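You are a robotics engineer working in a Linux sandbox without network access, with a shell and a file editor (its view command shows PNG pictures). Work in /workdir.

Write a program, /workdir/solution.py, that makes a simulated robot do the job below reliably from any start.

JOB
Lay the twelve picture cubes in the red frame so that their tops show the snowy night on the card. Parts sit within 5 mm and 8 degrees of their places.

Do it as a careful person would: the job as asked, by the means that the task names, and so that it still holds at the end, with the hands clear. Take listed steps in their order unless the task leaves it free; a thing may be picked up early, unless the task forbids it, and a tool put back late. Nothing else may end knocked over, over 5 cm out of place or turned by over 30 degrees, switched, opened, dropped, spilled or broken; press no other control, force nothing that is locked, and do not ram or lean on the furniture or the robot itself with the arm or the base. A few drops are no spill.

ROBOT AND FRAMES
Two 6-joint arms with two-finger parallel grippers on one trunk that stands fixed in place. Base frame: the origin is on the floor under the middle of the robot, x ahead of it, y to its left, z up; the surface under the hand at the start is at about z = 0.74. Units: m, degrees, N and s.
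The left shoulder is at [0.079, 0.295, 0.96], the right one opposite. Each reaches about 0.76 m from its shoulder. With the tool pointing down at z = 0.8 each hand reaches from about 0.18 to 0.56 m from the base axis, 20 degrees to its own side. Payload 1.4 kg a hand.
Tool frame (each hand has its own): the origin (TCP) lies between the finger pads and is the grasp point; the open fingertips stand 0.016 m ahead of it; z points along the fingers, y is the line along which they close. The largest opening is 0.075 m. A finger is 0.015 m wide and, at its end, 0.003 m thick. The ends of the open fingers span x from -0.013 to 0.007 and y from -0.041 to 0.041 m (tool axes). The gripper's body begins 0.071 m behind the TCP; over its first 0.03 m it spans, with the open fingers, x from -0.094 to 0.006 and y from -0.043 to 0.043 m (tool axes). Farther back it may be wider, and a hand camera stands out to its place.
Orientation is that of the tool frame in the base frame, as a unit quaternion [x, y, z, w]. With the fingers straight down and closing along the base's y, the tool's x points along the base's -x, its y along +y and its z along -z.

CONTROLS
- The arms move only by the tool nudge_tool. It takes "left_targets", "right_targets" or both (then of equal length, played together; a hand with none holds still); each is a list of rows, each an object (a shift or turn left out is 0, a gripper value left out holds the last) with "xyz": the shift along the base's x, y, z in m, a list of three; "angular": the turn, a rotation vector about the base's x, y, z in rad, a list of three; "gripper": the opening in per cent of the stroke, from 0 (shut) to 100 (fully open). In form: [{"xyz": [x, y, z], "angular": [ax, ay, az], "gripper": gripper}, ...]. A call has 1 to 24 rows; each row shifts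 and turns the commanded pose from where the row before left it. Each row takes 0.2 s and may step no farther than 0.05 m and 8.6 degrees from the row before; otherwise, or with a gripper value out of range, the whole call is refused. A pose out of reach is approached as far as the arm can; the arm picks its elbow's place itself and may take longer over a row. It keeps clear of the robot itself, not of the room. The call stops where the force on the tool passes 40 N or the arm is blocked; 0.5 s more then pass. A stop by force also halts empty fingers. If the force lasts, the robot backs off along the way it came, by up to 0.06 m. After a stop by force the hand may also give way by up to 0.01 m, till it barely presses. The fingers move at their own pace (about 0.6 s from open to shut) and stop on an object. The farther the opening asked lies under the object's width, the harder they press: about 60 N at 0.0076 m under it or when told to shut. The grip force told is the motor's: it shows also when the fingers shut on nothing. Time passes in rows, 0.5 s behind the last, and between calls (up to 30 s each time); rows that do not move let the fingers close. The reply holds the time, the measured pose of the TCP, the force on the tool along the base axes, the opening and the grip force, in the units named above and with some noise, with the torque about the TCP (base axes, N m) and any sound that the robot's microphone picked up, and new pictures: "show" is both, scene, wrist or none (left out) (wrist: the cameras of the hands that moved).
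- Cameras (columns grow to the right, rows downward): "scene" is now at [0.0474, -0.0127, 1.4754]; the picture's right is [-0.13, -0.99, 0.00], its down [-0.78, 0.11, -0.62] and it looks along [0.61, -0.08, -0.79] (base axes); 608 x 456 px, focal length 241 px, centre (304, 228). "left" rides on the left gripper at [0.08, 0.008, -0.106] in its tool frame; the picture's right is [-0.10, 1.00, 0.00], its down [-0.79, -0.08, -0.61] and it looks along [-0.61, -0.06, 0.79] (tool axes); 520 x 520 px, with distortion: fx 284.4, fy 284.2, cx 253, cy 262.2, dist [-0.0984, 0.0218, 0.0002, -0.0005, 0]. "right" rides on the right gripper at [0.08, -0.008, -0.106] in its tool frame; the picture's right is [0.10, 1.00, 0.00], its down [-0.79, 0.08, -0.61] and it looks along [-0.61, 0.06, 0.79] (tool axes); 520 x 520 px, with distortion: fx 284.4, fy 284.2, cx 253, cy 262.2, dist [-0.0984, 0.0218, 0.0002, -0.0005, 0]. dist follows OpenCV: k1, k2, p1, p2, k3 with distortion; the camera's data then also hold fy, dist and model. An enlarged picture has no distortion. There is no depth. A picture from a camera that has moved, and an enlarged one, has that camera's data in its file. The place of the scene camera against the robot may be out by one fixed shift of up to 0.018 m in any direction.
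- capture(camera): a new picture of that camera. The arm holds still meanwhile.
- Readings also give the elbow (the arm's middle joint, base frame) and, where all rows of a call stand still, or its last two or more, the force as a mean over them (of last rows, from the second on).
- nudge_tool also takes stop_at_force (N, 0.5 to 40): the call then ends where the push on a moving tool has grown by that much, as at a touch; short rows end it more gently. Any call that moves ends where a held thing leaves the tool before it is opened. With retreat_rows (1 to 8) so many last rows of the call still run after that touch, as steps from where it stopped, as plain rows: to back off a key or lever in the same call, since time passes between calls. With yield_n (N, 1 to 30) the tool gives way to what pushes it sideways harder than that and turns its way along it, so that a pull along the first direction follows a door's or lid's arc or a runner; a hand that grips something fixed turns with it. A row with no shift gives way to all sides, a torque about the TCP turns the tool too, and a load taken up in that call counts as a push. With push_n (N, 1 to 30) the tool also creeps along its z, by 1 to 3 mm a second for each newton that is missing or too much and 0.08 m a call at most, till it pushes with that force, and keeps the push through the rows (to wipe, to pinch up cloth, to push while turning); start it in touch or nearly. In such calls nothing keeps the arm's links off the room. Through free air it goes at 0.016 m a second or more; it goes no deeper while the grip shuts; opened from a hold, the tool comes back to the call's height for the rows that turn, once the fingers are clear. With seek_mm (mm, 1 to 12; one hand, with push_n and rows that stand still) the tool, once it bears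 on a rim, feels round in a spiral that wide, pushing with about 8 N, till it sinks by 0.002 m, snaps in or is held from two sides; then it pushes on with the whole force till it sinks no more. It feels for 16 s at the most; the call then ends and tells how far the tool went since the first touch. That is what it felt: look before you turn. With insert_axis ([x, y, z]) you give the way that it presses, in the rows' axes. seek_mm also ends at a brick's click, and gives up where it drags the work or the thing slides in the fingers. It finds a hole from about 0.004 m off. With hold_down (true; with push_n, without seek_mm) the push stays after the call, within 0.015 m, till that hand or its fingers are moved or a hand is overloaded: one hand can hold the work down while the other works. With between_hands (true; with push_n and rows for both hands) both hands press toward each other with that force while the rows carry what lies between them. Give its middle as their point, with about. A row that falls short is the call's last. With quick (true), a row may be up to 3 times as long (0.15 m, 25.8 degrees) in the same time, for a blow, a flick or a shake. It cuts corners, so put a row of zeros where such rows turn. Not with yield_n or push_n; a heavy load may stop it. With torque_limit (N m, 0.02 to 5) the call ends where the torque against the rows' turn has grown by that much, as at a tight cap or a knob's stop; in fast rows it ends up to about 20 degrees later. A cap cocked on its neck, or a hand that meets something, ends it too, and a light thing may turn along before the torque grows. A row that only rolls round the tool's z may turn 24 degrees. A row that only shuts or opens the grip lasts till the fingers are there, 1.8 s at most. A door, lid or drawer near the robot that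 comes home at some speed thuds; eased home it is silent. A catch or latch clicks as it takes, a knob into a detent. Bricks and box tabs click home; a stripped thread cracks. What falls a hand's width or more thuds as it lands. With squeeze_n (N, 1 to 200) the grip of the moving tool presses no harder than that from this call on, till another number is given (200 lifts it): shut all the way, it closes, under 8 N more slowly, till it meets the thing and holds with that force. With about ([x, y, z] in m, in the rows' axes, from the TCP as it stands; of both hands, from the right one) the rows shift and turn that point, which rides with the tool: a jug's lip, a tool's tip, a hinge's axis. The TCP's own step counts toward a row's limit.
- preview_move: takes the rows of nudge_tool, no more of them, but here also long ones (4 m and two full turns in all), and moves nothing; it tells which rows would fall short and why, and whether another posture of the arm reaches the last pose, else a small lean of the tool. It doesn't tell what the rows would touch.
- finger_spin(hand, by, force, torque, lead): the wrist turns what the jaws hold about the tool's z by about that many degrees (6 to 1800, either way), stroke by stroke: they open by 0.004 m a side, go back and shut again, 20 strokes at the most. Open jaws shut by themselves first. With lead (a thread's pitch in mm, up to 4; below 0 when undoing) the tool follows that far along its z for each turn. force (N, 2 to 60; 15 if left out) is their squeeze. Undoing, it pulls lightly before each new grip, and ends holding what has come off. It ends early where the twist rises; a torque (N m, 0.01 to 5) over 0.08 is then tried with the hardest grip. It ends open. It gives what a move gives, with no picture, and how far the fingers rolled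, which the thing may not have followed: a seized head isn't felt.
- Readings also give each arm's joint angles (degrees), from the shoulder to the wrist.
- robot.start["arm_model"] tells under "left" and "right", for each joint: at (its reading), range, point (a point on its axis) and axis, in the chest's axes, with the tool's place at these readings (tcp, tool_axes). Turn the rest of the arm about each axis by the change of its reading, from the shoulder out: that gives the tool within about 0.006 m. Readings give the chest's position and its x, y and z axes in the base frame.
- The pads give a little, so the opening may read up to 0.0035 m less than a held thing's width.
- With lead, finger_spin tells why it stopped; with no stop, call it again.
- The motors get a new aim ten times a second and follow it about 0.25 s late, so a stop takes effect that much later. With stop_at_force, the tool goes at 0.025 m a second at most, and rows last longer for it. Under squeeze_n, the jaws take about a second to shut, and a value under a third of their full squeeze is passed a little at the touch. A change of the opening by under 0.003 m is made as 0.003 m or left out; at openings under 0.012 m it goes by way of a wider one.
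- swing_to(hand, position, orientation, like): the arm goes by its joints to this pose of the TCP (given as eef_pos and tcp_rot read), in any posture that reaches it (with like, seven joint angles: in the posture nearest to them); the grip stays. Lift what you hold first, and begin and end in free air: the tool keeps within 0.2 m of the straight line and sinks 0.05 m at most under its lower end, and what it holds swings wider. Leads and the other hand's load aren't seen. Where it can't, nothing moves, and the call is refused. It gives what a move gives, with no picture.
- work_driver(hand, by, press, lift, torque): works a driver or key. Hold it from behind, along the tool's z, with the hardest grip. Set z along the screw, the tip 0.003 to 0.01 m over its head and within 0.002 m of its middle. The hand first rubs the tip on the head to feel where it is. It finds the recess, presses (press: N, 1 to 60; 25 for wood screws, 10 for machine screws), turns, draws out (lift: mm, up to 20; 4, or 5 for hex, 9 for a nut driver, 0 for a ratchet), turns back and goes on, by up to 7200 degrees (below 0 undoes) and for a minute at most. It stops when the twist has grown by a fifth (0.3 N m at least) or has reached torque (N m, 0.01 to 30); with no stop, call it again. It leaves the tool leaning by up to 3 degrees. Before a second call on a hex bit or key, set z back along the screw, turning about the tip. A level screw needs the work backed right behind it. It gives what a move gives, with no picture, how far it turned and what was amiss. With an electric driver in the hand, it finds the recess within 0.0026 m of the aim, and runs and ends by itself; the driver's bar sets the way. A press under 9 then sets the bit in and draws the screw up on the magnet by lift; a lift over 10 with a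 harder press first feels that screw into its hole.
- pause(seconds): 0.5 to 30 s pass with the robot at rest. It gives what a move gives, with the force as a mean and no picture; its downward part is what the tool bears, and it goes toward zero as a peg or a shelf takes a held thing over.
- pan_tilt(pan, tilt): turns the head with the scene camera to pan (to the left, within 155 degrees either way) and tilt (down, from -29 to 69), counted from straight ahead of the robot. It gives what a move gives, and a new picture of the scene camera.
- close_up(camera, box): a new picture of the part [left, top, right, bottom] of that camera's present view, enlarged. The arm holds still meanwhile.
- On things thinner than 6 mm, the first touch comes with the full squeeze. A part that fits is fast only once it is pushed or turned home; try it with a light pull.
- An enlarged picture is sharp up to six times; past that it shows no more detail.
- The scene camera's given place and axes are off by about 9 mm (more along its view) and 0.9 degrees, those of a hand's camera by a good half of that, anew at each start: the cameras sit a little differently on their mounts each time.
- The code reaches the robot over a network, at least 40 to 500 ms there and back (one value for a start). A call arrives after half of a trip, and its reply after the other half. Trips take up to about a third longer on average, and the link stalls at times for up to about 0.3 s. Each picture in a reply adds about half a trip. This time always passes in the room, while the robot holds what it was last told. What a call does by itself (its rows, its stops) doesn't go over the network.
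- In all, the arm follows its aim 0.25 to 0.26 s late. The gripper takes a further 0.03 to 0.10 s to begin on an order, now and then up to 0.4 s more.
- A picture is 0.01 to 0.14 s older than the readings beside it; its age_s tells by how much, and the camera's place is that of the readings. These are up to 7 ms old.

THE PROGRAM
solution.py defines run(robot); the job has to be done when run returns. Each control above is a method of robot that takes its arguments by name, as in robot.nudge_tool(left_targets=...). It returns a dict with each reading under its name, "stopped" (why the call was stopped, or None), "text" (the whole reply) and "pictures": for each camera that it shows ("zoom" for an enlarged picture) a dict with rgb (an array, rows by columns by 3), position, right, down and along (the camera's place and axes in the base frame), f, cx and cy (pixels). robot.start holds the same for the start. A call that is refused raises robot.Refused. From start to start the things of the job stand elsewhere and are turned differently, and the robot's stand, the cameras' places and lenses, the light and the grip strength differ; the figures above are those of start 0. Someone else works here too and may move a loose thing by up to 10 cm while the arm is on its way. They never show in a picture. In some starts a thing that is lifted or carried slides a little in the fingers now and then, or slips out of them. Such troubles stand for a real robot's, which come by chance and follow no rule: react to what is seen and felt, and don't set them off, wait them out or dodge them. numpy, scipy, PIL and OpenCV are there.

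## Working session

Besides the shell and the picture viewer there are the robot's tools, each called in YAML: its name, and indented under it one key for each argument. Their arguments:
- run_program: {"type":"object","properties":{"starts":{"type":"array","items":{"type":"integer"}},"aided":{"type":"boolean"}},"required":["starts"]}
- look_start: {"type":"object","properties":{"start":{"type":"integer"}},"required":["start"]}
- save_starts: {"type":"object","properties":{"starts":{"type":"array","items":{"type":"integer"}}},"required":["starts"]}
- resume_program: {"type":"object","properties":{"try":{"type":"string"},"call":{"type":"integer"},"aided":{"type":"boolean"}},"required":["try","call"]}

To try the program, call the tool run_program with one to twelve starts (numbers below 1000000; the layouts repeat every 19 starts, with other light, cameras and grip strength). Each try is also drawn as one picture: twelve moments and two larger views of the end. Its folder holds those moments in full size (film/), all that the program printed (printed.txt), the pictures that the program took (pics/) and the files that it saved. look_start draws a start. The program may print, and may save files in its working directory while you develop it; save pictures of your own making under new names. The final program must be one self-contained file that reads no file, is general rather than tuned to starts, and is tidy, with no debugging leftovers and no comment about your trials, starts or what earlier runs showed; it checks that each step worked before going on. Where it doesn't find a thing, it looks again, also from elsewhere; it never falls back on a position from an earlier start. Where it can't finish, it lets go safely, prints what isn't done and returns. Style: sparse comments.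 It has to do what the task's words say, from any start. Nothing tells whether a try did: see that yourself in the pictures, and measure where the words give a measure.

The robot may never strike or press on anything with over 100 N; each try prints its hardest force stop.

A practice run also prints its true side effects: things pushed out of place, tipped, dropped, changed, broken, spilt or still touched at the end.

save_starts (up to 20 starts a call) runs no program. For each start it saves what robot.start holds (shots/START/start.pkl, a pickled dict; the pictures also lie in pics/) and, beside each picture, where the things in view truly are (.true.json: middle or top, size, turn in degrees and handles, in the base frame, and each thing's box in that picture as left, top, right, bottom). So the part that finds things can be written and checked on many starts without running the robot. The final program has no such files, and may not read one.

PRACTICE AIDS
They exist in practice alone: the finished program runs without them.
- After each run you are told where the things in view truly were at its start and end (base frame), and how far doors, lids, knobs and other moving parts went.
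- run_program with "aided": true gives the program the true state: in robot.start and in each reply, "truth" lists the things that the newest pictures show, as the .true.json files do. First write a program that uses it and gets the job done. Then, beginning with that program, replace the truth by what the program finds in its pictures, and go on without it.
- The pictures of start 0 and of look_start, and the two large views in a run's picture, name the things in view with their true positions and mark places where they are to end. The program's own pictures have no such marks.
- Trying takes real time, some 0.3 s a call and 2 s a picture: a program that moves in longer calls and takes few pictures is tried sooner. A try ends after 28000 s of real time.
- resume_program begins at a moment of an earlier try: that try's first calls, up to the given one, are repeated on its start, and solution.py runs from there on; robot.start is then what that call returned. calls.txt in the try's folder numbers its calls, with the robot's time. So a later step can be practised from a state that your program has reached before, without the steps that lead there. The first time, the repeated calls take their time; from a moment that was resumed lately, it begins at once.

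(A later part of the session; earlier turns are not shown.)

View /workdir/v/a.png

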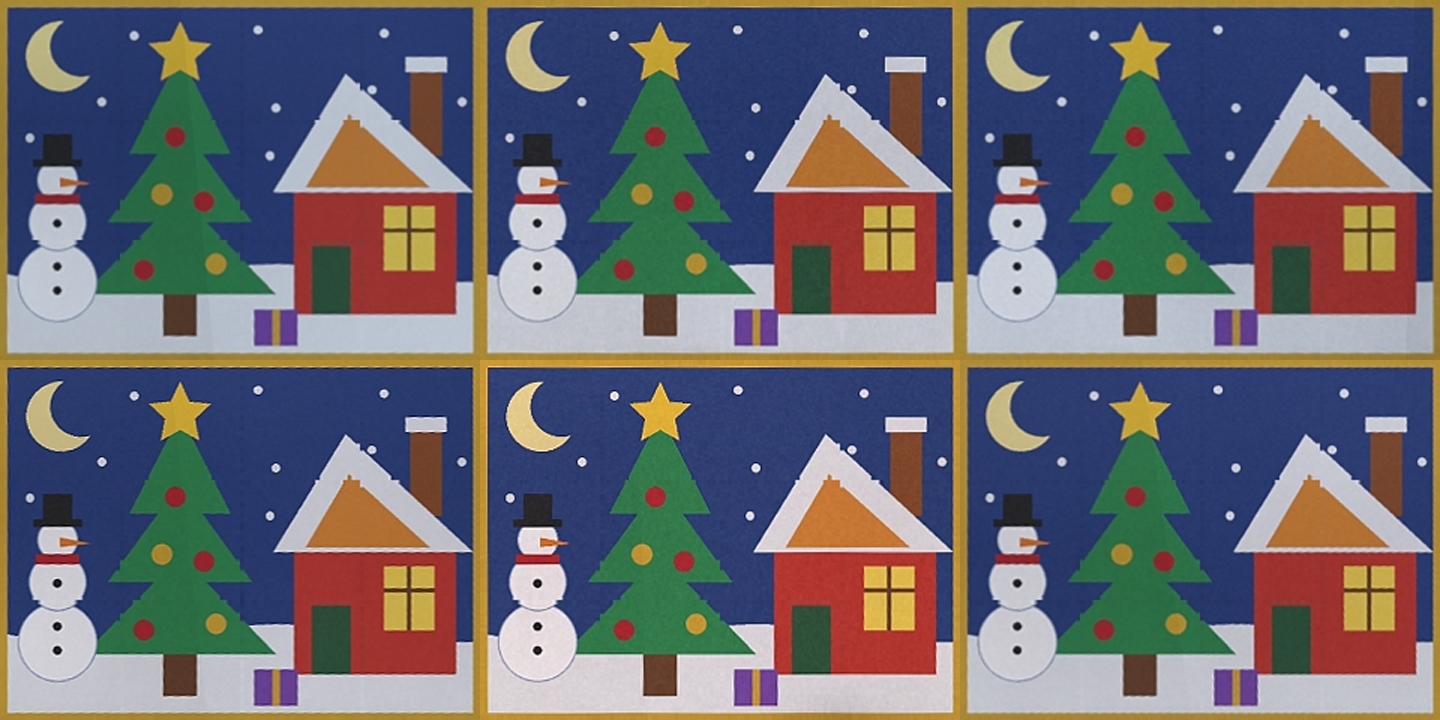

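```bash
cd /workdir && ls -la . src runs v | head -120 && cat src/a_geom.py
```

```text
.:
total 6128
drwxr-xr-x  8 agent agent    4096 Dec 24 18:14 .
drwxr-xr-x 22 root  root     4096 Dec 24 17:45 ..
-rw-r--r--  1 agent agent 3078090 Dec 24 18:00 cal.pkl
-rw-r--r--  1 agent agent 3082136 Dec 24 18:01 cal2.pkl
-rw-r--r--  1 agent agent     662 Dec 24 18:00 devlib.py
-rw-r--r--  1 agent agent     799 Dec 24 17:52 mont.py
-rw-r--r--  1 agent agent     973 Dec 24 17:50 montage.py
drwxr-xr-x  2 agent agent    4096 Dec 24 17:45 pics
drwxr-xr-x 12 agent agent    4096 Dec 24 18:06 runs
drwxr-xr-x 21 agent agent    4096 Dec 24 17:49 shots
-rw-r--r--  1 agent agent    6212 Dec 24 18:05 solution.py
drwxr-xr-x  2 agent agent    4096 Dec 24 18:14 src
drwxr-xr-x  3 agent agent    4096 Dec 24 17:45 start0
-rw-r--r--  1 agent agent     420 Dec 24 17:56 t1.py
-rw-r--r--  1 agent agent    1034 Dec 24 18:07 t10.py
-rw-r--r--  1 agent agent     975 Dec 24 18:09 t11.py
-rw-r--r--  1 agent agent     993 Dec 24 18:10 t12.py
-rw-r--r--  1 agent agent    1414 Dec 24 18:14 t13.py
-rw-r--r--  1 agent agent     768 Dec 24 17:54 t2.py
-rw-r--r--  1 agent agent     948 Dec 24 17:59 t3.py
-rw-r--r--  1 agent agent     568 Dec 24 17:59 t4.py
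-rw-r--r--  1 agent agent    4732 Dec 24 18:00 t5.py
-rw-r--r--  1 agent agent    1733 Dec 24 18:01 t6.py
-rw-r--r--  1 agent agent     944 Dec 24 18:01 t7.py
-rw-r--r--  1 agent agent    2570 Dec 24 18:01 t8.py
-rw-r--r--  1 agent agent     626 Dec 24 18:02 t9.py
drwxr-xr-x  2 agent agent    4096 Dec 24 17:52 v

runs:
total 48
drwxr-xr-x 12 agent agent 4096 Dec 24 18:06 .
drwxr-xr-x  8 agent agent 4096 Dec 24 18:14 ..
drwxr-xr-x  3 agent agent 4096 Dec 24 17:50 002_start1
drwxr-xr-x  4 agent agent 4096 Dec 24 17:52 003_start0
drwxr-xr-x  4 agent agent 4096 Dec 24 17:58 004_start0
drwxr-xr-x  4 agent agent 4096 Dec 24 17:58 004_start1
drwxr-xr-x  4 agent agent 4096 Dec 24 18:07 005_start10
drwxr-xr-x  4 agent agent 4096 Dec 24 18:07 005_start13
drwxr-xr-x  4 agent agent 4096 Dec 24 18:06 005_start17
drwxr-xr-x  4 agent agent 4096 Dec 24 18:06 005_start2
drwxr-xr-x  4 agent agent 4096 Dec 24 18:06 005_start28
drwxr-xr-x  4 agent agent 4096 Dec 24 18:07 005_start5

src:
total 48
drwxr-xr-x 2 agent agent  4096 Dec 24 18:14 .
drwxr-xr-x 8 agent agent  4096 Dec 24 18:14 ..
-rw-r--r-- 1 agent agent  3968 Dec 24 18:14 a_geom.py
-rw-r--r-- 1 agent agent 22461 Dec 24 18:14 b_vision.py
-rw-r--r-- 1 agent agent  1696 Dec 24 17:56 e1.py
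-rw-r--r-- 1 agent agent  2518 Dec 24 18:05 e2.py
-rw-r--r-- 1 agent agent  3694 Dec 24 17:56 kin0.py

v:
total 6984
drwxr-xr-x 2 agent agent    4096 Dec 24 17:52 .
drwxr-xr-x 8 agent agent    4096 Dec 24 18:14 ..
-rw-r--r-- 1 agent agent 1344712 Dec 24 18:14 a.png
-rw-r--r-- 1 agent agent 1927164 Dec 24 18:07 b.png
-rw-r--r-- 1 agent agent 2022024 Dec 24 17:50 m0.png
-rw-r--r-- 1 agent agent 1841111 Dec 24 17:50 m1.png
"""Lays the twelve picture cubes in the red frame so that their tops show the card."""
import math

import cv2
import numpy as np
from scipy.optimize import least_squares
from scipy.spatial.transform import Rotation

TABLE = 0.74
EDGE = 0.04
HALF = EDGE / 2
COLS, ROWS = 4, 3
# The frame's x runs along its long side, its y away from the label.
OUTER = np.array([0.0935, 0.0735])
INNER = np.array([0.0815, 0.0615])
FLOOR, RIM, CHAMFER = 0.008, 0.024, 0.0025
CARD_PICTURE = np.array([0.272, 0.204])
CARD_HALF_WIDTH, CARD_HEIGHT, CARD_DEPTH = 0.15, 0.232, 0.17
TILE_PX = 80
MM = 0.001
DEG = math.pi / 180
EX, EY, EZ = np.eye(3)


# ---------------------------------------------------------------- geometry

def rot(v):
    return Rotation.from_rotvec(v).as_matrix()


def rotvec(R):
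    return Rotation.from_matrix(R).as_rotvec()


def spin(axis, angle):
    angle = np.asarray(angle, float)
    i, j = (axis + 1) % 3, (axis + 2) % 3
    R = np.zeros(angle.shape + (3, 3))
    R[..., axis, axis] = 1
    R[..., i, i] = R[..., j, j] = np.cos(angle)
    R[..., j, i] = np.sin(angle)
    R[..., i, j] = -np.sin(angle)
    return R


def pose(R=np.eye(3), p=(0, 0, 0)):
    R, p = np.asarray(R, float), np.asarray(p, float)
    T = np.zeros(np.broadcast_shapes(R.shape[:-2], p.shape[:-1]) + (4, 4))
    T[..., :3, :3], T[..., :3, 3], T[..., 3, 3] = R, p, 1
    return T


def inv(T):
    R = np.swapaxes(T[..., :3, :3], -1, -2)
    return pose(R, -(R @ T[..., :3, 3:])[..., 0])


def apply(T, P):
    P = np.asarray(P, float)
    if P.ndim == 1:
        return T[..., :3, :3] @ P + T[..., :3, 3]
    return P @ np.swapaxes(T[..., :3, :3], -1, -2) + T[..., None, :3, 3]


def moved(T, shift=(0, 0, 0), turn=(0, 0, 0)):
    return pose(rot(turn) @ T[..., :3, :3], T[..., :3, 3] + shift)


def offset(A, B):
    """Shift and turn that take pose A to pose B."""
    return np.r_[B[:3, 3] - A[:3, 3], rotvec(B[:3, :3] @ A[:3, :3].T)]


def norm(v):
    return np.linalg.norm(v, axis=-1)


def unit(v):
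    return v / np.maximum(norm(v), 1e-12)[..., None]


def grid(*axes):
    return np.stack(np.meshgrid(*axes, indexing="ij"), -1).reshape(-1, len(axes))


def span(half, step):
    n = int(round(half / step))
    return np.arange(-n, n + 1) * step


def yaw_of(T):
    return math.atan2(T[1, 0], T[0, 0])


def flat_poses(xy_yaw, z):
    a = np.asarray(xy_yaw, float)
    return pose(spin(2, a[..., 2]), np.concatenate([a[..., :2], np.full_like(a[..., :1], z)], -1))


TURNS = np.round(Rotation.create_group("O").as_matrix())
FACES = np.array([spin(2, 0), spin(0, math.pi)] + [spin(2, k * math.pi / 2) @ spin(0, math.pi / 2)
                                                   for k in range(4)]).round()


def upright(T):
    """The same cube, with its axes renamed so that z is the one nearest to up."""
    R = T[:3, :3] @ TURNS
    return pose(R[np.argmax(R[:, 2, 2] + 1e-3 * R[:, 0, 0])], T[:3, 3])


def named_like(T, other):
    """The same cube, with its axes renamed to lie nearest to those of another pose."""
    R = T[:3, :3] @ TURNS
    return pose(R[np.argmax((R * other[:3, :3]).sum((1, 2)))], T[:3, 3])


def lean(T):
    return math.acos(min(1.0, np.abs(T[2, :3]).max()))


def levelled(T, z):
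    """The nearest pose of a cube that lies flat with its middle at height z."""
    U = upright(T)
    return named_like(flat_poses([U[0, 3], U[1, 3], yaw_of(U)], z), T)


def box_distance(P, T, half):
    d = np.abs((P - T[:3, 3]) @ T[:3, :3]) - half
    return norm(np.maximum(d, 0)) + np.minimum(d.max(-1), 0)


def hidden(eye, P, cubes):
    """Which points are behind one of the cubes, seen from the eye."""
    out = np.zeros(len(P), bool)
    for T in cubes:
        o = (eye - T[:3, 3]) @ T[:3, :3]
        d = (P - eye) @ T[:3, :3] + 1e-12
        a, b = (-HALF - MM - o) / d, (HALF + MM - o) / d
        near, far = np.minimum(a, b).max(1), np.maximum(a, b).min(1)
        out |= (near < far) & (near > 0) & ((1 - near) * norm(d) > 4 * MM)
    return out
```

```bash
cd /workdir && cat src/b_vision.py
```

```text
# ---------------------------------------------------------------- pictures

class View:
    """A picture with its camera's model; T is the camera's pose in the base frame."""

    def __init__(self, picture, T=None, balance=1.0):
        self.rgb = picture["rgb"].astype(np.float32) * np.float32(balance)
        self.f = np.array([picture["f"], picture.get("fy", picture["f"])])
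        self.c = np.array([picture["cx"], picture["cy"]]) - 0.5
        self.dist = picture.get("dist", np.zeros(5))
        self.size = np.array(self.rgb.shape[1::-1])
        self.T = camera_pose(picture) if T is None else T

    @property
    def eye(self):
        return self.T[:3, 3]

    def project(self, P):
        C = (P - self.eye) @ self.T[:3, :3]
        z = np.maximum(C[..., 2], 1e-3)
        x, y = C[..., 0] / z, C[..., 1] / z
        k1, k2, p1, p2, k3 = self.dist
        r = np.minimum(x * x + y * y, 3.0)
        g = 1 + r * (k1 + r * (k2 + r * k3))
        return self.c + self.f * np.stack([x * g + 2 * p1 * x * y + p2 * (r + 2 * x * x),
                                           y * g + 2 * p2 * x * y + p1 * (r + 2 * y * y)], -1)

    def ray(self, uv):
        K = np.array([[self.f[0], 0, self.c[0]], [0, self.f[1], self.c[1]], [0, 0, 1]])
        xy = cv2.undistortPoints(np.reshape(uv, (-1, 1, 2)).astype(float), K, np.array(self.dist, float))
        return unit(np.c_[xy[:, 0], np.ones(len(xy))]) @ self.T[:3, :3].T

    def contains(self, uv, margin=0):
        return ((uv >= margin) & (uv <= self.size - 1 - margin)).all(-1)

    def sample(self, uv, image=None):
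        uv = np.clip(uv, -9999, 9999).astype(np.float32)
        return cv2.remap(self.rgb if image is None else image, uv[..., 0], uv[..., 1], cv2.INTER_LINEAR)

    def px_per_m(self, p):
        return self.f[0] / max((p - self.eye) @ self.T[:3, 2], 0.02)

    def top_view(self, xs, ys, z):
        return self.sample(self.project(grid(xs, ys, [z]).reshape(len(xs), len(ys), 3)))


def camera_pose(picture):
    R = np.c_[picture["right"], picture["down"], picture["along"]]
    return pose(Rotation.from_matrix(R).as_matrix(), picture["position"])


def stitch(pictures, f=1200.0):
    """One picture out of enlarged parts of the same view."""
    corners = np.array([[(-p["cx"] / p["f"], -p["cy"] / p["f"]),
                         ((p["rgb"].shape[1] - p["cx"]) / p["f"], (p["rgb"].shape[0] - p["cy"]) / p["f"])]
                        for p in pictures]) * f
    low, high = corners[:, 0].min(0) + 2, corners[:, 1].max(0) - 2
    w, h = (high - low).astype(int)
    rgb = np.zeros((h, w, 3), np.uint8)
    for p in pictures:
        s = f / p["f"]
        A = np.c_[np.eye(2) * s, -low - 0.5 - (np.array([p["cx"], p["cy"]]) - 0.5) * s]
        cv2.warpAffine(p["rgb"], A, (w, h), dst=rgb, borderMode=cv2.BORDER_TRANSPARENT)
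    return dict(pictures[0], rgb=rgb, f=f, fy=f, cx=-low[0], cy=-low[1])


def blur(image, sigma):
    return cv2.GaussianBlur(image, (0, 0), sigma)


def redness(c):
    return (c[..., 0] - np.maximum(c[..., 1], c[..., 2])) / (c.sum(-1) + 20)


def tint(c):
    """Colour coordinates in which light and shade count for little."""
    s = c.sum(-1) + 60
    return np.stack([(c[..., 0] - c[..., 1]) / s, (c[..., 0] + c[..., 1] - 2 * c[..., 2]) / (1.7 * s),
                     0.16 * np.log(s)], -1)


def table_colour(view, centre, radius=0.22):
    steps = span(radius, 0.005)
    c = view.top_view(centre[0] + steps, centre[1] + steps, TABLE).reshape(-1, 3)
    c = c[(c.min(1) > 70) & (c.max(1) < 253) & (c.min(1) > 0.68 * c.max(1))]
    return np.median(c, 0)


# ---------------------------------------------------------------- fitting models to edges

class Edges:
    """Points on a model's edges: place, direction, the way to their inner side, colours on both sides."""

    def __init__(self, P, along, inward, inner=np.nan, outer=np.nan, rim=False):
        n = len(P)
        self.rows = np.hstack([np.broadcast_to(a, (n, 3)) for a in (P, along, inward, inner, outer)]
                              + [np.full((n, 1), float(rim))])


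def join(parts):
    return np.vstack([e.rows for e in parts] + [np.zeros((0, 16))])


def place_edges(T, rows):
    out = rows.copy()
    out[:, :3] = apply(T, rows[:, :3])
    out[:, 3:9] = (rows[:, 3:9].reshape(-1, 3) @ T[:3, :3].T).reshape(-1, 6)
    return out


def match_edges(view, rows, reach, cubes):
    """Looks across each edge point for its edge in the picture: pixel, normal, weight."""
    P = rows[:, :3]
    uv = view.project(P)
    along = unit(view.project(P + MM * rows[:, 3:6]) - uv)
    normal = np.c_[along[:, 1], -along[:, 0]]
    normal *= np.where(((view.project(P + MM * rows[:, 6:9]) - uv) * normal).sum(1) > 0, -1, 1)[:, None]
    s = span(reach + 2.5, 0.5)
    line = uv[:, None] + s[:, None] * normal[:, None]
    profile = sum(view.sample(line + k * along[:, None]) for k in (-1, 0, 1)) / 3
    slope = norm(profile[:, 2:] - profile[:, :-2])
    before, here, after = slope[:, 3:-5], slope[:, 4:-4], slope[:, 5:-3]
    inner, outer = profile[:, 1:-9], profile[:, 9:-1]
    score = here / (here + 12) * (here >= before) * (here >= after) * (here > 4)
    for seen, wanted in ((inner, rows[:, 9:12]), (outer, rows[:, 12:15])):
        known = ~np.isnan(wanted[:, 0])
        score[known] *= np.exp(-0.5 * (norm(tint(seen[known]) - tint(wanted[known])[:, None]) / 0.1) ** 2)
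    rim = rows[:, 15] > 0
    score[rim] *= (redness(inner[rim]) > 0.2) & (redness(outer[rim]) < 0.18) & (outer[rim][..., 0] > 75)
    j = np.argmax(score * np.exp(-0.5 * (s[5:-5] / reach) ** 2), 1)
    i = np.arange(len(j))
    a, b, c = before[i, j], here[i, j], after[i, j]
    at = s[j + 5] + 0.25 * np.clip((a - c) / np.minimum(a - 2 * b + c, -1e-6), -1, 1)
    visible = view.contains(uv, 4) & ~hidden(view.eye, P, cubes)
    weight = np.where(visible & (score[i, j] > 0.12), score[i, j], 0)
    return uv + at[:, None] * normal, normal, weight, visible


def pose_jacobian(view, P, normal, origin):
    """How the pixel's distance along the normal changes with a shift and a turn about the origin."""
    uv = view.project(P)
    g = np.stack([((view.project(P + 1e-5 * e) - uv) * normal).sum(1) for e in np.eye(3)], 1) / 1e-5
    return np.c_[g, np.cross(P - origin, g)]


def spread(shift, turn, axes=np.eye(3)):
    """Information matrix of a pose that is known to within these shifts (mm) and turns (degrees)."""
    A = np.kron(np.eye(2), axes)
    return A @ np.diag(np.r_[np.ones(3) * shift * MM, np.ones(3) * turn * DEG] ** -2.0) @ A.T


class Fit:
    def __init__(self, T, support, info, riders=()):
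        self.T, self.support, self.info, self.riders = T, support, info, riders


def fit_model(view, model, T, prior, reaches, cubes=(), centre=None, riders=()):
    """Moves a model until its edges lie on the picture's.

    Riders are (pose in the model, edges, information): cubes that lie on it and may be a little off.
    """
    centre = T if centre is None else centre
    poses = [r[0] for r in riders]
    n = 6 + 3 * len(riders)
    flat = [0, 1, 5]
    support, info = 0.0, np.zeros((6, 6))
    for reach in reaches:
        local = [model(apply(inv(T), view.eye))] + [r[1](apply(inv(T @ X), view.eye)) for r, X in zip(riders, poses)]
        owner = np.concatenate([np.full(len(rows), k) for k, rows in enumerate(local)])

        def placed():
            return np.vstack([place_edges(T @ X, rows) for X, rows in zip([np.eye(4)] + poses, local)])

        if not len(owner):
            break
        uv, normal, weight, visible = match_edges(view, placed(), reach, list(cubes) + [T @ X for X in poses])
        for scale in (0.6 * reach, 0.35 * reach, 0.2 * reach):
            P = placed()[:, :3]
            r = ((view.project(P) - uv) * normal).sum(1)
            J = np.zeros((len(P), n))
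            J[:, :6] = pose_jacobian(view, P, normal, T[:3, 3])
            H, b = np.zeros((n, n)), np.zeros(n)
            H[:6, :6], b[:6] = prior, prior @ offset(centre, T)
            for k, X in enumerate(poses):
                mine, cols = owner == k + 1, slice(6 + 3 * k, 9 + 3 * k)
                g = J[mine, :3] @ T[:3, :3]
                J[mine, cols] = np.c_[g, np.cross(apply(inv(T), P[mine]) - X[:3, 3], g)][:, flat]
                H[cols, cols] = riders[k][2][np.ix_(flat, flat)]
                b[cols] = H[cols, cols] @ offset(riders[k][0], X)[flat]
            w = 0.35 * weight / (1 + (r / max(scale, 0.5)) ** 2) ** 2
            H += J.T @ (w[:, None] * J)
            step = -np.linalg.solve(H, b + J.T @ (w * r))
            T = moved(T, step[:3], step[3:6])
            poses = [moved(X, (d[0], d[1], 0), d[2] * EZ) for X, d in zip(poses, step[6:].reshape(-1, 3))]
        support = ((weight > 0) & (np.abs(r) < 1.2)).sum() / max(visible.sum(), 20)
        info = np.linalg.inv(np.linalg.inv(H)[:6, :6]) - prior
    return Fit(T, support, info, poses)


# ---------------------------------------------------------------- the frame

def frame_edges(eye):
    """The outline of the frame's red walls as seen from the eye."""
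    parts = []
    for axis in (0, 1):
        for sign in (-1, 1):
            out, along = sign * np.eye(3)[axis], np.eye(3)[1 - axis]
            far = eye @ out
            if far < INNER[axis]:
                inside = INNER[axis], FLOOR + 0.3 * MM
            elif far - INNER[axis] < eye[2] - RIM + CHAMFER:
                inside = INNER[axis], RIM - CHAMFER
            else:
                inside = INNER[axis] + CHAMFER, RIM
            outside = OUTER[axis], FLOOR if far > OUTER[axis] else RIM
            for (d, z), length, way in ((outside, OUTER[1 - axis] - 2 * MM, -out),
                                        (inside, INNER[1 - axis] - 5 * MM, out)):
                t = np.linspace(-length, length, 45)[:, None]
                parts.append(Edges(d * out + z * EZ + t * along, along, way + 0.01 * EZ, rim=True))
    return join(parts)


def search_frame(view, centre, radius, yaws, allowed=None):
    """Coarse pose of the frame: where a ring of its size covers the most red."""
    step, n = 0.003, 48
    xs, ys = (c + span(r + n * step, step) for c, r in zip(centre, np.ones(2) * radius))
    red = (redness(view.top_view(xs, ys, TABLE + RIM - 4 * MM)) > 0.22).astype(np.float32)
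    if allowed is not None:
        red *= allowed(grid(xs, ys, [TABLE + RIM])).reshape(red.shape)
    cells = grid(span(n * step, step), span(n * step, step), [0])
    best = (-1.0, None)
    for yaw in yaws:
        d = (np.abs(cells @ spin(2, yaw))[:, :2] - (OUTER + INNER) / 2).max(1)
        ring = np.abs(d) < 7 * MM
        kernel = (ring - 0.5 * ((np.abs(d) > 16 * MM) & (np.abs(d) < 26 * MM))) / ring.sum()
        score = cv2.matchTemplate(red, kernel.reshape(2 * n + 1, -1).astype(np.float32), cv2.TM_CCORR)
        i, j = np.unravel_index(score.argmax(), score.shape)
        if score[i, j] > best[0]:
            best = (score[i, j], flat_poses([xs[i + n], ys[j + n], yaw], TABLE))
    return best


def label_marks(view, F):
    """How much white print lies on the frame's near (-y) and far (+y) wall."""
    out = []
    for sign in (-1, 1):
        ys = sign * np.linspace(INNER[1] + 4 * MM, OUTER[1] - 2 * MM, 7)
        P = apply(F, grid(span(0.05, 0.5 * MM), ys, [RIM]))
        c = view.sample(view.project(P)[None])[0]
        out.append(float(np.mean((redness(c) < 0.15) & (c.min(1) > 100))))
    return out


# ---------------------------------------------------------------- the card

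def find_card(view):
    """The corners (top left, then clockwise) of the gold-bordered picture on the card."""
    c = blur(view.rgb, 0.8)
    s = c.sum(-1) + 30
    night = ((c[..., 2] - np.maximum(c[..., 0], c[..., 1])) / s > 0.13).astype(np.uint8)
    gold = (np.minimum(c[..., 0], 1.15 * c[..., 1]) - c[..., 2]) / s
    n, labels, stats, _ = cv2.connectedComponentsWithStats(cv2.morphologyEx(night, cv2.MORPH_CLOSE, np.ones((7, 7))))
    if n < 2:
        return None
    sky = labels == 1 + stats[1:, cv2.CC_STAT_AREA].argmax()
    n, labels, stats, _ = cv2.connectedComponentsWithStats((gold > 0.17).astype(np.uint8))
    near = np.setdiff1d(labels[cv2.dilate(sky.astype(np.uint8), np.ones((9, 9))) > 0], [0])
    if not len(near):
        return None
    border = near[np.argmax(stats[near, cv2.CC_STAT_WIDTH] * stats[near, cv2.CC_STAT_HEIGHT])]
    hull = cv2.convexHull(np.argwhere(labels == border)[:, ::-1].astype(np.float32))[:, 0]
    quad = np.array([hull[np.argmax(hull @ d)] for d in ((-1, -1), (1, -1), (1, 1), (-1, 1))], float)
    for reach in (7, 3):
        lines = []
        for a, b in zip(quad, np.roll(quad, -1, 0)):
            if norm(b - a) < 80:
                return None
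            out = unit(np.array([b[1] - a[1], a[0] - b[0]]))
            base = a + np.linspace(0.04, 0.96, 80)[:, None] * (b - a)
            steps = span(reach, 0.25)
            blue = view.sample(base[:, None] + steps[:, None] * out, c[..., 2] - c[..., 0] * 0.5)
            rise = (blue[:, 4:] - blue[:, :-4]) * (view.sample(base[:, None] + (steps[2:-2] - 2)[:, None] * out, gold) > 0.1)
            points = (base + steps[2:-2][rise.argmax(1)][:, None] * out)[rise.max(1) > 6]
            if len(points) < 40:
                return None
            vx, vy, x, y = cv2.fitLine(points.astype(np.float32), cv2.DIST_WELSCH, 0.7, 0.01, 0.01)[:, 0]
            lines.append(np.cross([x, y, 1], [x + vx, y + vy, 1]).astype(float))
        meets = np.cross(np.roll(lines, 1, 0), lines)
        quad = meets[:, :2] / meets[:, 2:]
    return quad


def card_pose(view, quad):
    """Pose of the card's picture: x to its right, y up it, z out of it."""
    corners = np.c_[np.array([(-1, 1), (1, 1), (1, -1), (-1, -1)]) * CARD_PICTURE / 2, np.zeros(4)]
    K = np.array([[view.f[0], 0, view.c[0]], [0, view.f[1], view.c[1]], [0, 0, 1]])
    _, turn, shift = cv2.solvePnP(corners, quad, K, None, flags=cv2.SOLVEPNP_IPPE)
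    turn, shift = cv2.solvePnPRefineLM(corners, quad, K, None, turn, shift)
    return view.T @ pose(rot(turn[:, 0]), shift[:, 0])


class Tiles:
    """The card's picture cut into its twelve squares, numbered row by row from the top left."""

    def __init__(self, view, quad):
        size = np.array([COLS, ROWS]) * TILE_PX
        H = cv2.getPerspectiveTransform(quad.astype(np.float32),
                                        (np.array([(0, 0), (1, 0), (1, 1), (0, 1)]) * size - 0.5).astype(np.float32))
        picture = cv2.warpPerspective(view.rgb, H, tuple(size), flags=cv2.INTER_CUBIC).clip(0, 255)
        self.images = []
        for r, c in grid(range(ROWS), range(COLS)):
            inside = picture[r * TILE_PX + 2:(r + 1) * TILE_PX - 2, c * TILE_PX + 2:(c + 1) * TILE_PX - 2]
            self.images.append(cv2.copyMakeBorder(inside, 2, 2, 2, 2, cv2.BORDER_REPLICATE))
        self.edges = [self.print_edges(image) for image in self.images]
        self.turned = np.array([[shrink(np.rot90(image, k).copy()) for k in range(4)] for image in self.images])

    @staticmethod
    def print_edges(image):
        soft = blur(image, 0.8)
        gx, gy = (cv2.Sobel(soft, cv2.CV_32F, *d) / 8 for d in ((1, 0), (0, 1)))
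        angle = 0.5 * np.arctan2(2 * (gx * gy).sum(-1), (gx * gx - gy * gy).sum(-1))
        n = np.stack([np.cos(angle), np.sin(angle)], -1).astype(np.float32)
        slope = norm(gx * n[..., :1] + gy * n[..., 1:])
        uv = grid(range(TILE_PX), range(TILE_PX))[:, ::-1].reshape(TILE_PX, TILE_PX, 2).astype(np.float32)

        def beside(source, d):
            return cv2.remap(source, uv + d * n, None, cv2.INTER_LINEAR, borderMode=cv2.BORDER_REPLICATE)

        a, c = beside(slope, -1), beside(slope, 1)
        peak = (slope > 16) & (slope >= a) & (slope >= c) & (np.abs(uv - TILE_PX / 2 + 0.5).max(-1) < TILE_PX / 2 - 3)
        at = uv + n * 0.5 * np.clip((a - c) / np.minimum(a - 2 * slope + c, -1e-6), -1, 1)[..., None]
        _, pick = np.unique((uv[peak] // 3) @ (1, TILE_PX), return_index=True)
        xy = ((at[peak][pick] + 0.5) / TILE_PX - 0.5) * (EDGE, -EDGE)
        out = np.c_[n[peak][pick] * (1, -1), np.zeros(len(pick))]
        return Edges(np.c_[xy, np.full(len(xy), HALF)], np.cross(EZ, out), -out,
                     beside(image, -2)[peak][pick], beside(image, 2)[peak][pick])

    def model(self, tile, top_only=False):
        """The edges of the cube that carries this tile on its z face."""
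        def edges(eye):
            facing = (eye[2] - HALF) / norm(eye)
            if tile is None or facing < 0.2:
                return join([] if top_only else cube_outline(eye))
            return join([self.edges[tile]] + cube_outline(eye, self.images[tile], top_only))
        return edges

    def scores(self, face):
        """How well a face's picture agrees with each tile in each of its four turns (1 at best)."""
        seen, tiles = shrink(face), self.turned
        a, b = seen - seen.mean(0), tiles - tiles.mean(2, keepdims=True)
        pattern = (a * b).sum((2, 3)) / np.sqrt(((a * a).sum() + 25 * a.size) * (b * b).sum((2, 3)))
        a, b = seen - seen.mean(), tiles - tiles.mean((2, 3), keepdims=True)
        colour = (a * b).sum((2, 3)) / np.sqrt(((a * a).sum() + 25 * a.size) * (b * b).sum((2, 3)))
        return np.maximum(pattern, 0) * np.maximum(colour, 0)


def shrink(image, size=26):
    return cv2.resize(blur(image, 2.0), (size, size), interpolation=cv2.INTER_AREA)[1:-1, 1:-1].reshape(-1, 3)


# ---------------------------------------------------------------- cubes

CUBE_EDGES = [(sa * np.eye(3)[a], sb * np.eye(3)[b], np.eye(3)[3 - a - b])
              for a, b in ((2, 0), (2, 1), (0, 1)) for sa in (-1, 1) for sb in (-1, 1)]
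CORNERS = grid([-HALF, HALF], [-HALF, HALF], [-HALF, HALF])
EDGE_ENDS = np.array([[np.argmin(norm(CORNERS - HALF * (a + b + s * t))) for s in (-1, 1)] for a, b, t in CUBE_EDGES])
EDGE_FACES = np.array([(a, b) for a, b, _ in CUBE_EDGES])


def cube_outline(eye, image=None, top_only=False):
    parts = []
    for a, b, along in CUBE_EDGES:
        fa, fb = ((eye @ n - HALF) / norm(eye) for n in (a, b))
        printed = image is not None and a[2] > 0
        if max(fa, fb) <= 0 or (top_only and not printed) or 0 < min(fa, fb) < 0.07:
            continue
        P = (HALF - 0.3 * MM) * (a + b) + np.linspace(-0.9, 0.9, 16)[:, None] * HALF * along
        colour = np.nan
        if printed:
            px = ((P[:, :2] * (1, -1) / EDGE + 0.5) * TILE_PX).astype(int).clip(2, TILE_PX - 3)
            colour = image[px[:, 1], px[:, 0]]
        parts.append(Edges(P, along, -b if printed or fa > fb else -a, colour))
    return parts


def face_image(view, T):
    t = ((np.arange(TILE_PX) + 0.5) / TILE_PX - 0.5) * EDGE
    P = grid(-t, t, [HALF])[:, [1, 0, 2]]
    return view.sample(view.project(apply(T, P)).reshape(TILE_PX, TILE_PX, 2))


def facing(view, T):
    return unit(view.eye - apply(T, HALF * EZ)) @ T[:3, 2]


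def outline_scores(view, poses, tolerance=1.5 * MM):
    """For each cube pose, how much of its outline the picture shows (0 to 1)."""
    uv = view.project(apply(poses, CORNERS))
    low = np.clip(uv.min((0, 1)) - 12, 0, view.size - 20).astype(int)
    high = np.clip(uv.max((0, 1)) + 12, low + 20, view.size).astype(int)
    zoom = min(1.0, 1.2 / (tolerance * view.px_per_m(poses[:, :3, 3].mean(0))))
    part = cv2.resize(view.rgb[low[1]:high[1], low[0]:high[0]], None, fx=zoom, fy=zoom, interpolation=cv2.INTER_AREA)
    uv = ((uv - low + 0.5) * zoom).astype(np.float32)
    gx, gy = (cv2.Sobel(blur(part, 0.7), cv2.CV_32F, *d) / 8 for d in ((1, 0), (0, 1)))
    slopes = np.array([norm(gx * math.cos(a) + gy * math.sin(a)) for a in np.arange(12) * math.pi / 12])
    maps = np.maximum(slopes - 2 * np.roll(slopes, 6, 0), 0)
    maps = np.pad(maps / (maps + 6), ((0, 0), (1, 1), (1, 1)))
    eye = apply(inv(poses), view.eye)
    seen = (np.einsum("efk,nk->nef", EDGE_FACES, eye) > HALF).any(2)
    a, d = uv[:, EDGE_ENDS[:, 0]], uv[:, EDGE_ENDS[:, 1]] - uv[:, EDGE_ENDS[:, 0]]
    way = np.round(np.arctan2(d[..., 1], d[..., 0]) * 12 / math.pi + 6).astype(int) % 12
    total = 0
    for t in np.linspace(0.1, 0.9, 7):
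        p = (a + t * d + 1).astype(int)
        total = total + maps[way, p[..., 1].clip(0, maps.shape[1] - 1), p[..., 0].clip(0, maps.shape[2] - 1)]
    weight = seen * np.sqrt(norm(d))
    return (total * weight).sum(1) / (7 * weight.sum(1))


def peaks(poses, scores, count, apart=0.012, turned=20 * DEG):
    """The best poses that differ from one another."""
    out, scores = [], scores.copy()
    while len(out) < count and scores.max() > 0:
        k = scores.argmax()
        out.append((scores[k], poses[k]))
        close = np.flatnonzero(norm(poses[:, :3, 3] - poses[k, :3, 3]) < apart)
        alike = np.abs(poses[k, :3, :3].T @ poses[close, :3, :3]).max(1).min(1) > math.cos(turned)
        scores[close[alike]] = 0
    return out


class Sighting:
    """A cube in a picture. If its tile is known, the pose's z face carries it, with y up the picture."""

    def __init__(self, T, tile, match, support, info):
        self.T, self.tile, self.match, self.support, self.info = T, tile, match, support, info

    @property
    def merit(self):
        return self.support + (self.match if self.tile is not None else 0)


def fit_cube(view, tiles, T, tile, prior, cubes=(), centre=None, reach=3 * MM):
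    px = max(2.5, reach * view.px_per_m(T[:3, 3]))
    centre = None if centre is None else named_like(centre, T)
    fit = fit_model(view, tiles.model(tile), T, prior, (px, max(2, 0.6 * px), 2), cubes, centre)
    match = 0.0
    if tile is not None and facing(view, fit.T) > 0.12:
        match = tiles.scores(face_image(view, fit.T))[tile, 0]
    return Sighting(fit.T, tile, match, fit.support, fit.info)


def read_cube(view, tiles, T, prior, cubes=(), centre=None, reach=3 * MM):
    """Fits a cube near the pose, and finds the card's tile on it if a face in view has one."""
    best = fit_cube(view, tiles, T, None, prior, cubes, centre, reach)
    guesses = []
    for R in FACES:
        X = best.T @ pose(R)
        if facing(view, X) > 0.15:
            scores = tiles.scores(face_image(view, X))
            guesses += [(scores[t, k], t, X @ pose(spin(2, k * math.pi / 2))) for t, k in np.argwhere(scores > 0.25)]
    for _, tile, X in sorted(guesses, key=lambda g: -g[0])[:3]:
        tried = fit_cube(view, tiles, X, int(tile), prior, cubes, T if centre is None else centre)
        if tried.match > max(0.62, best.match):
            best = tried
    return best
```

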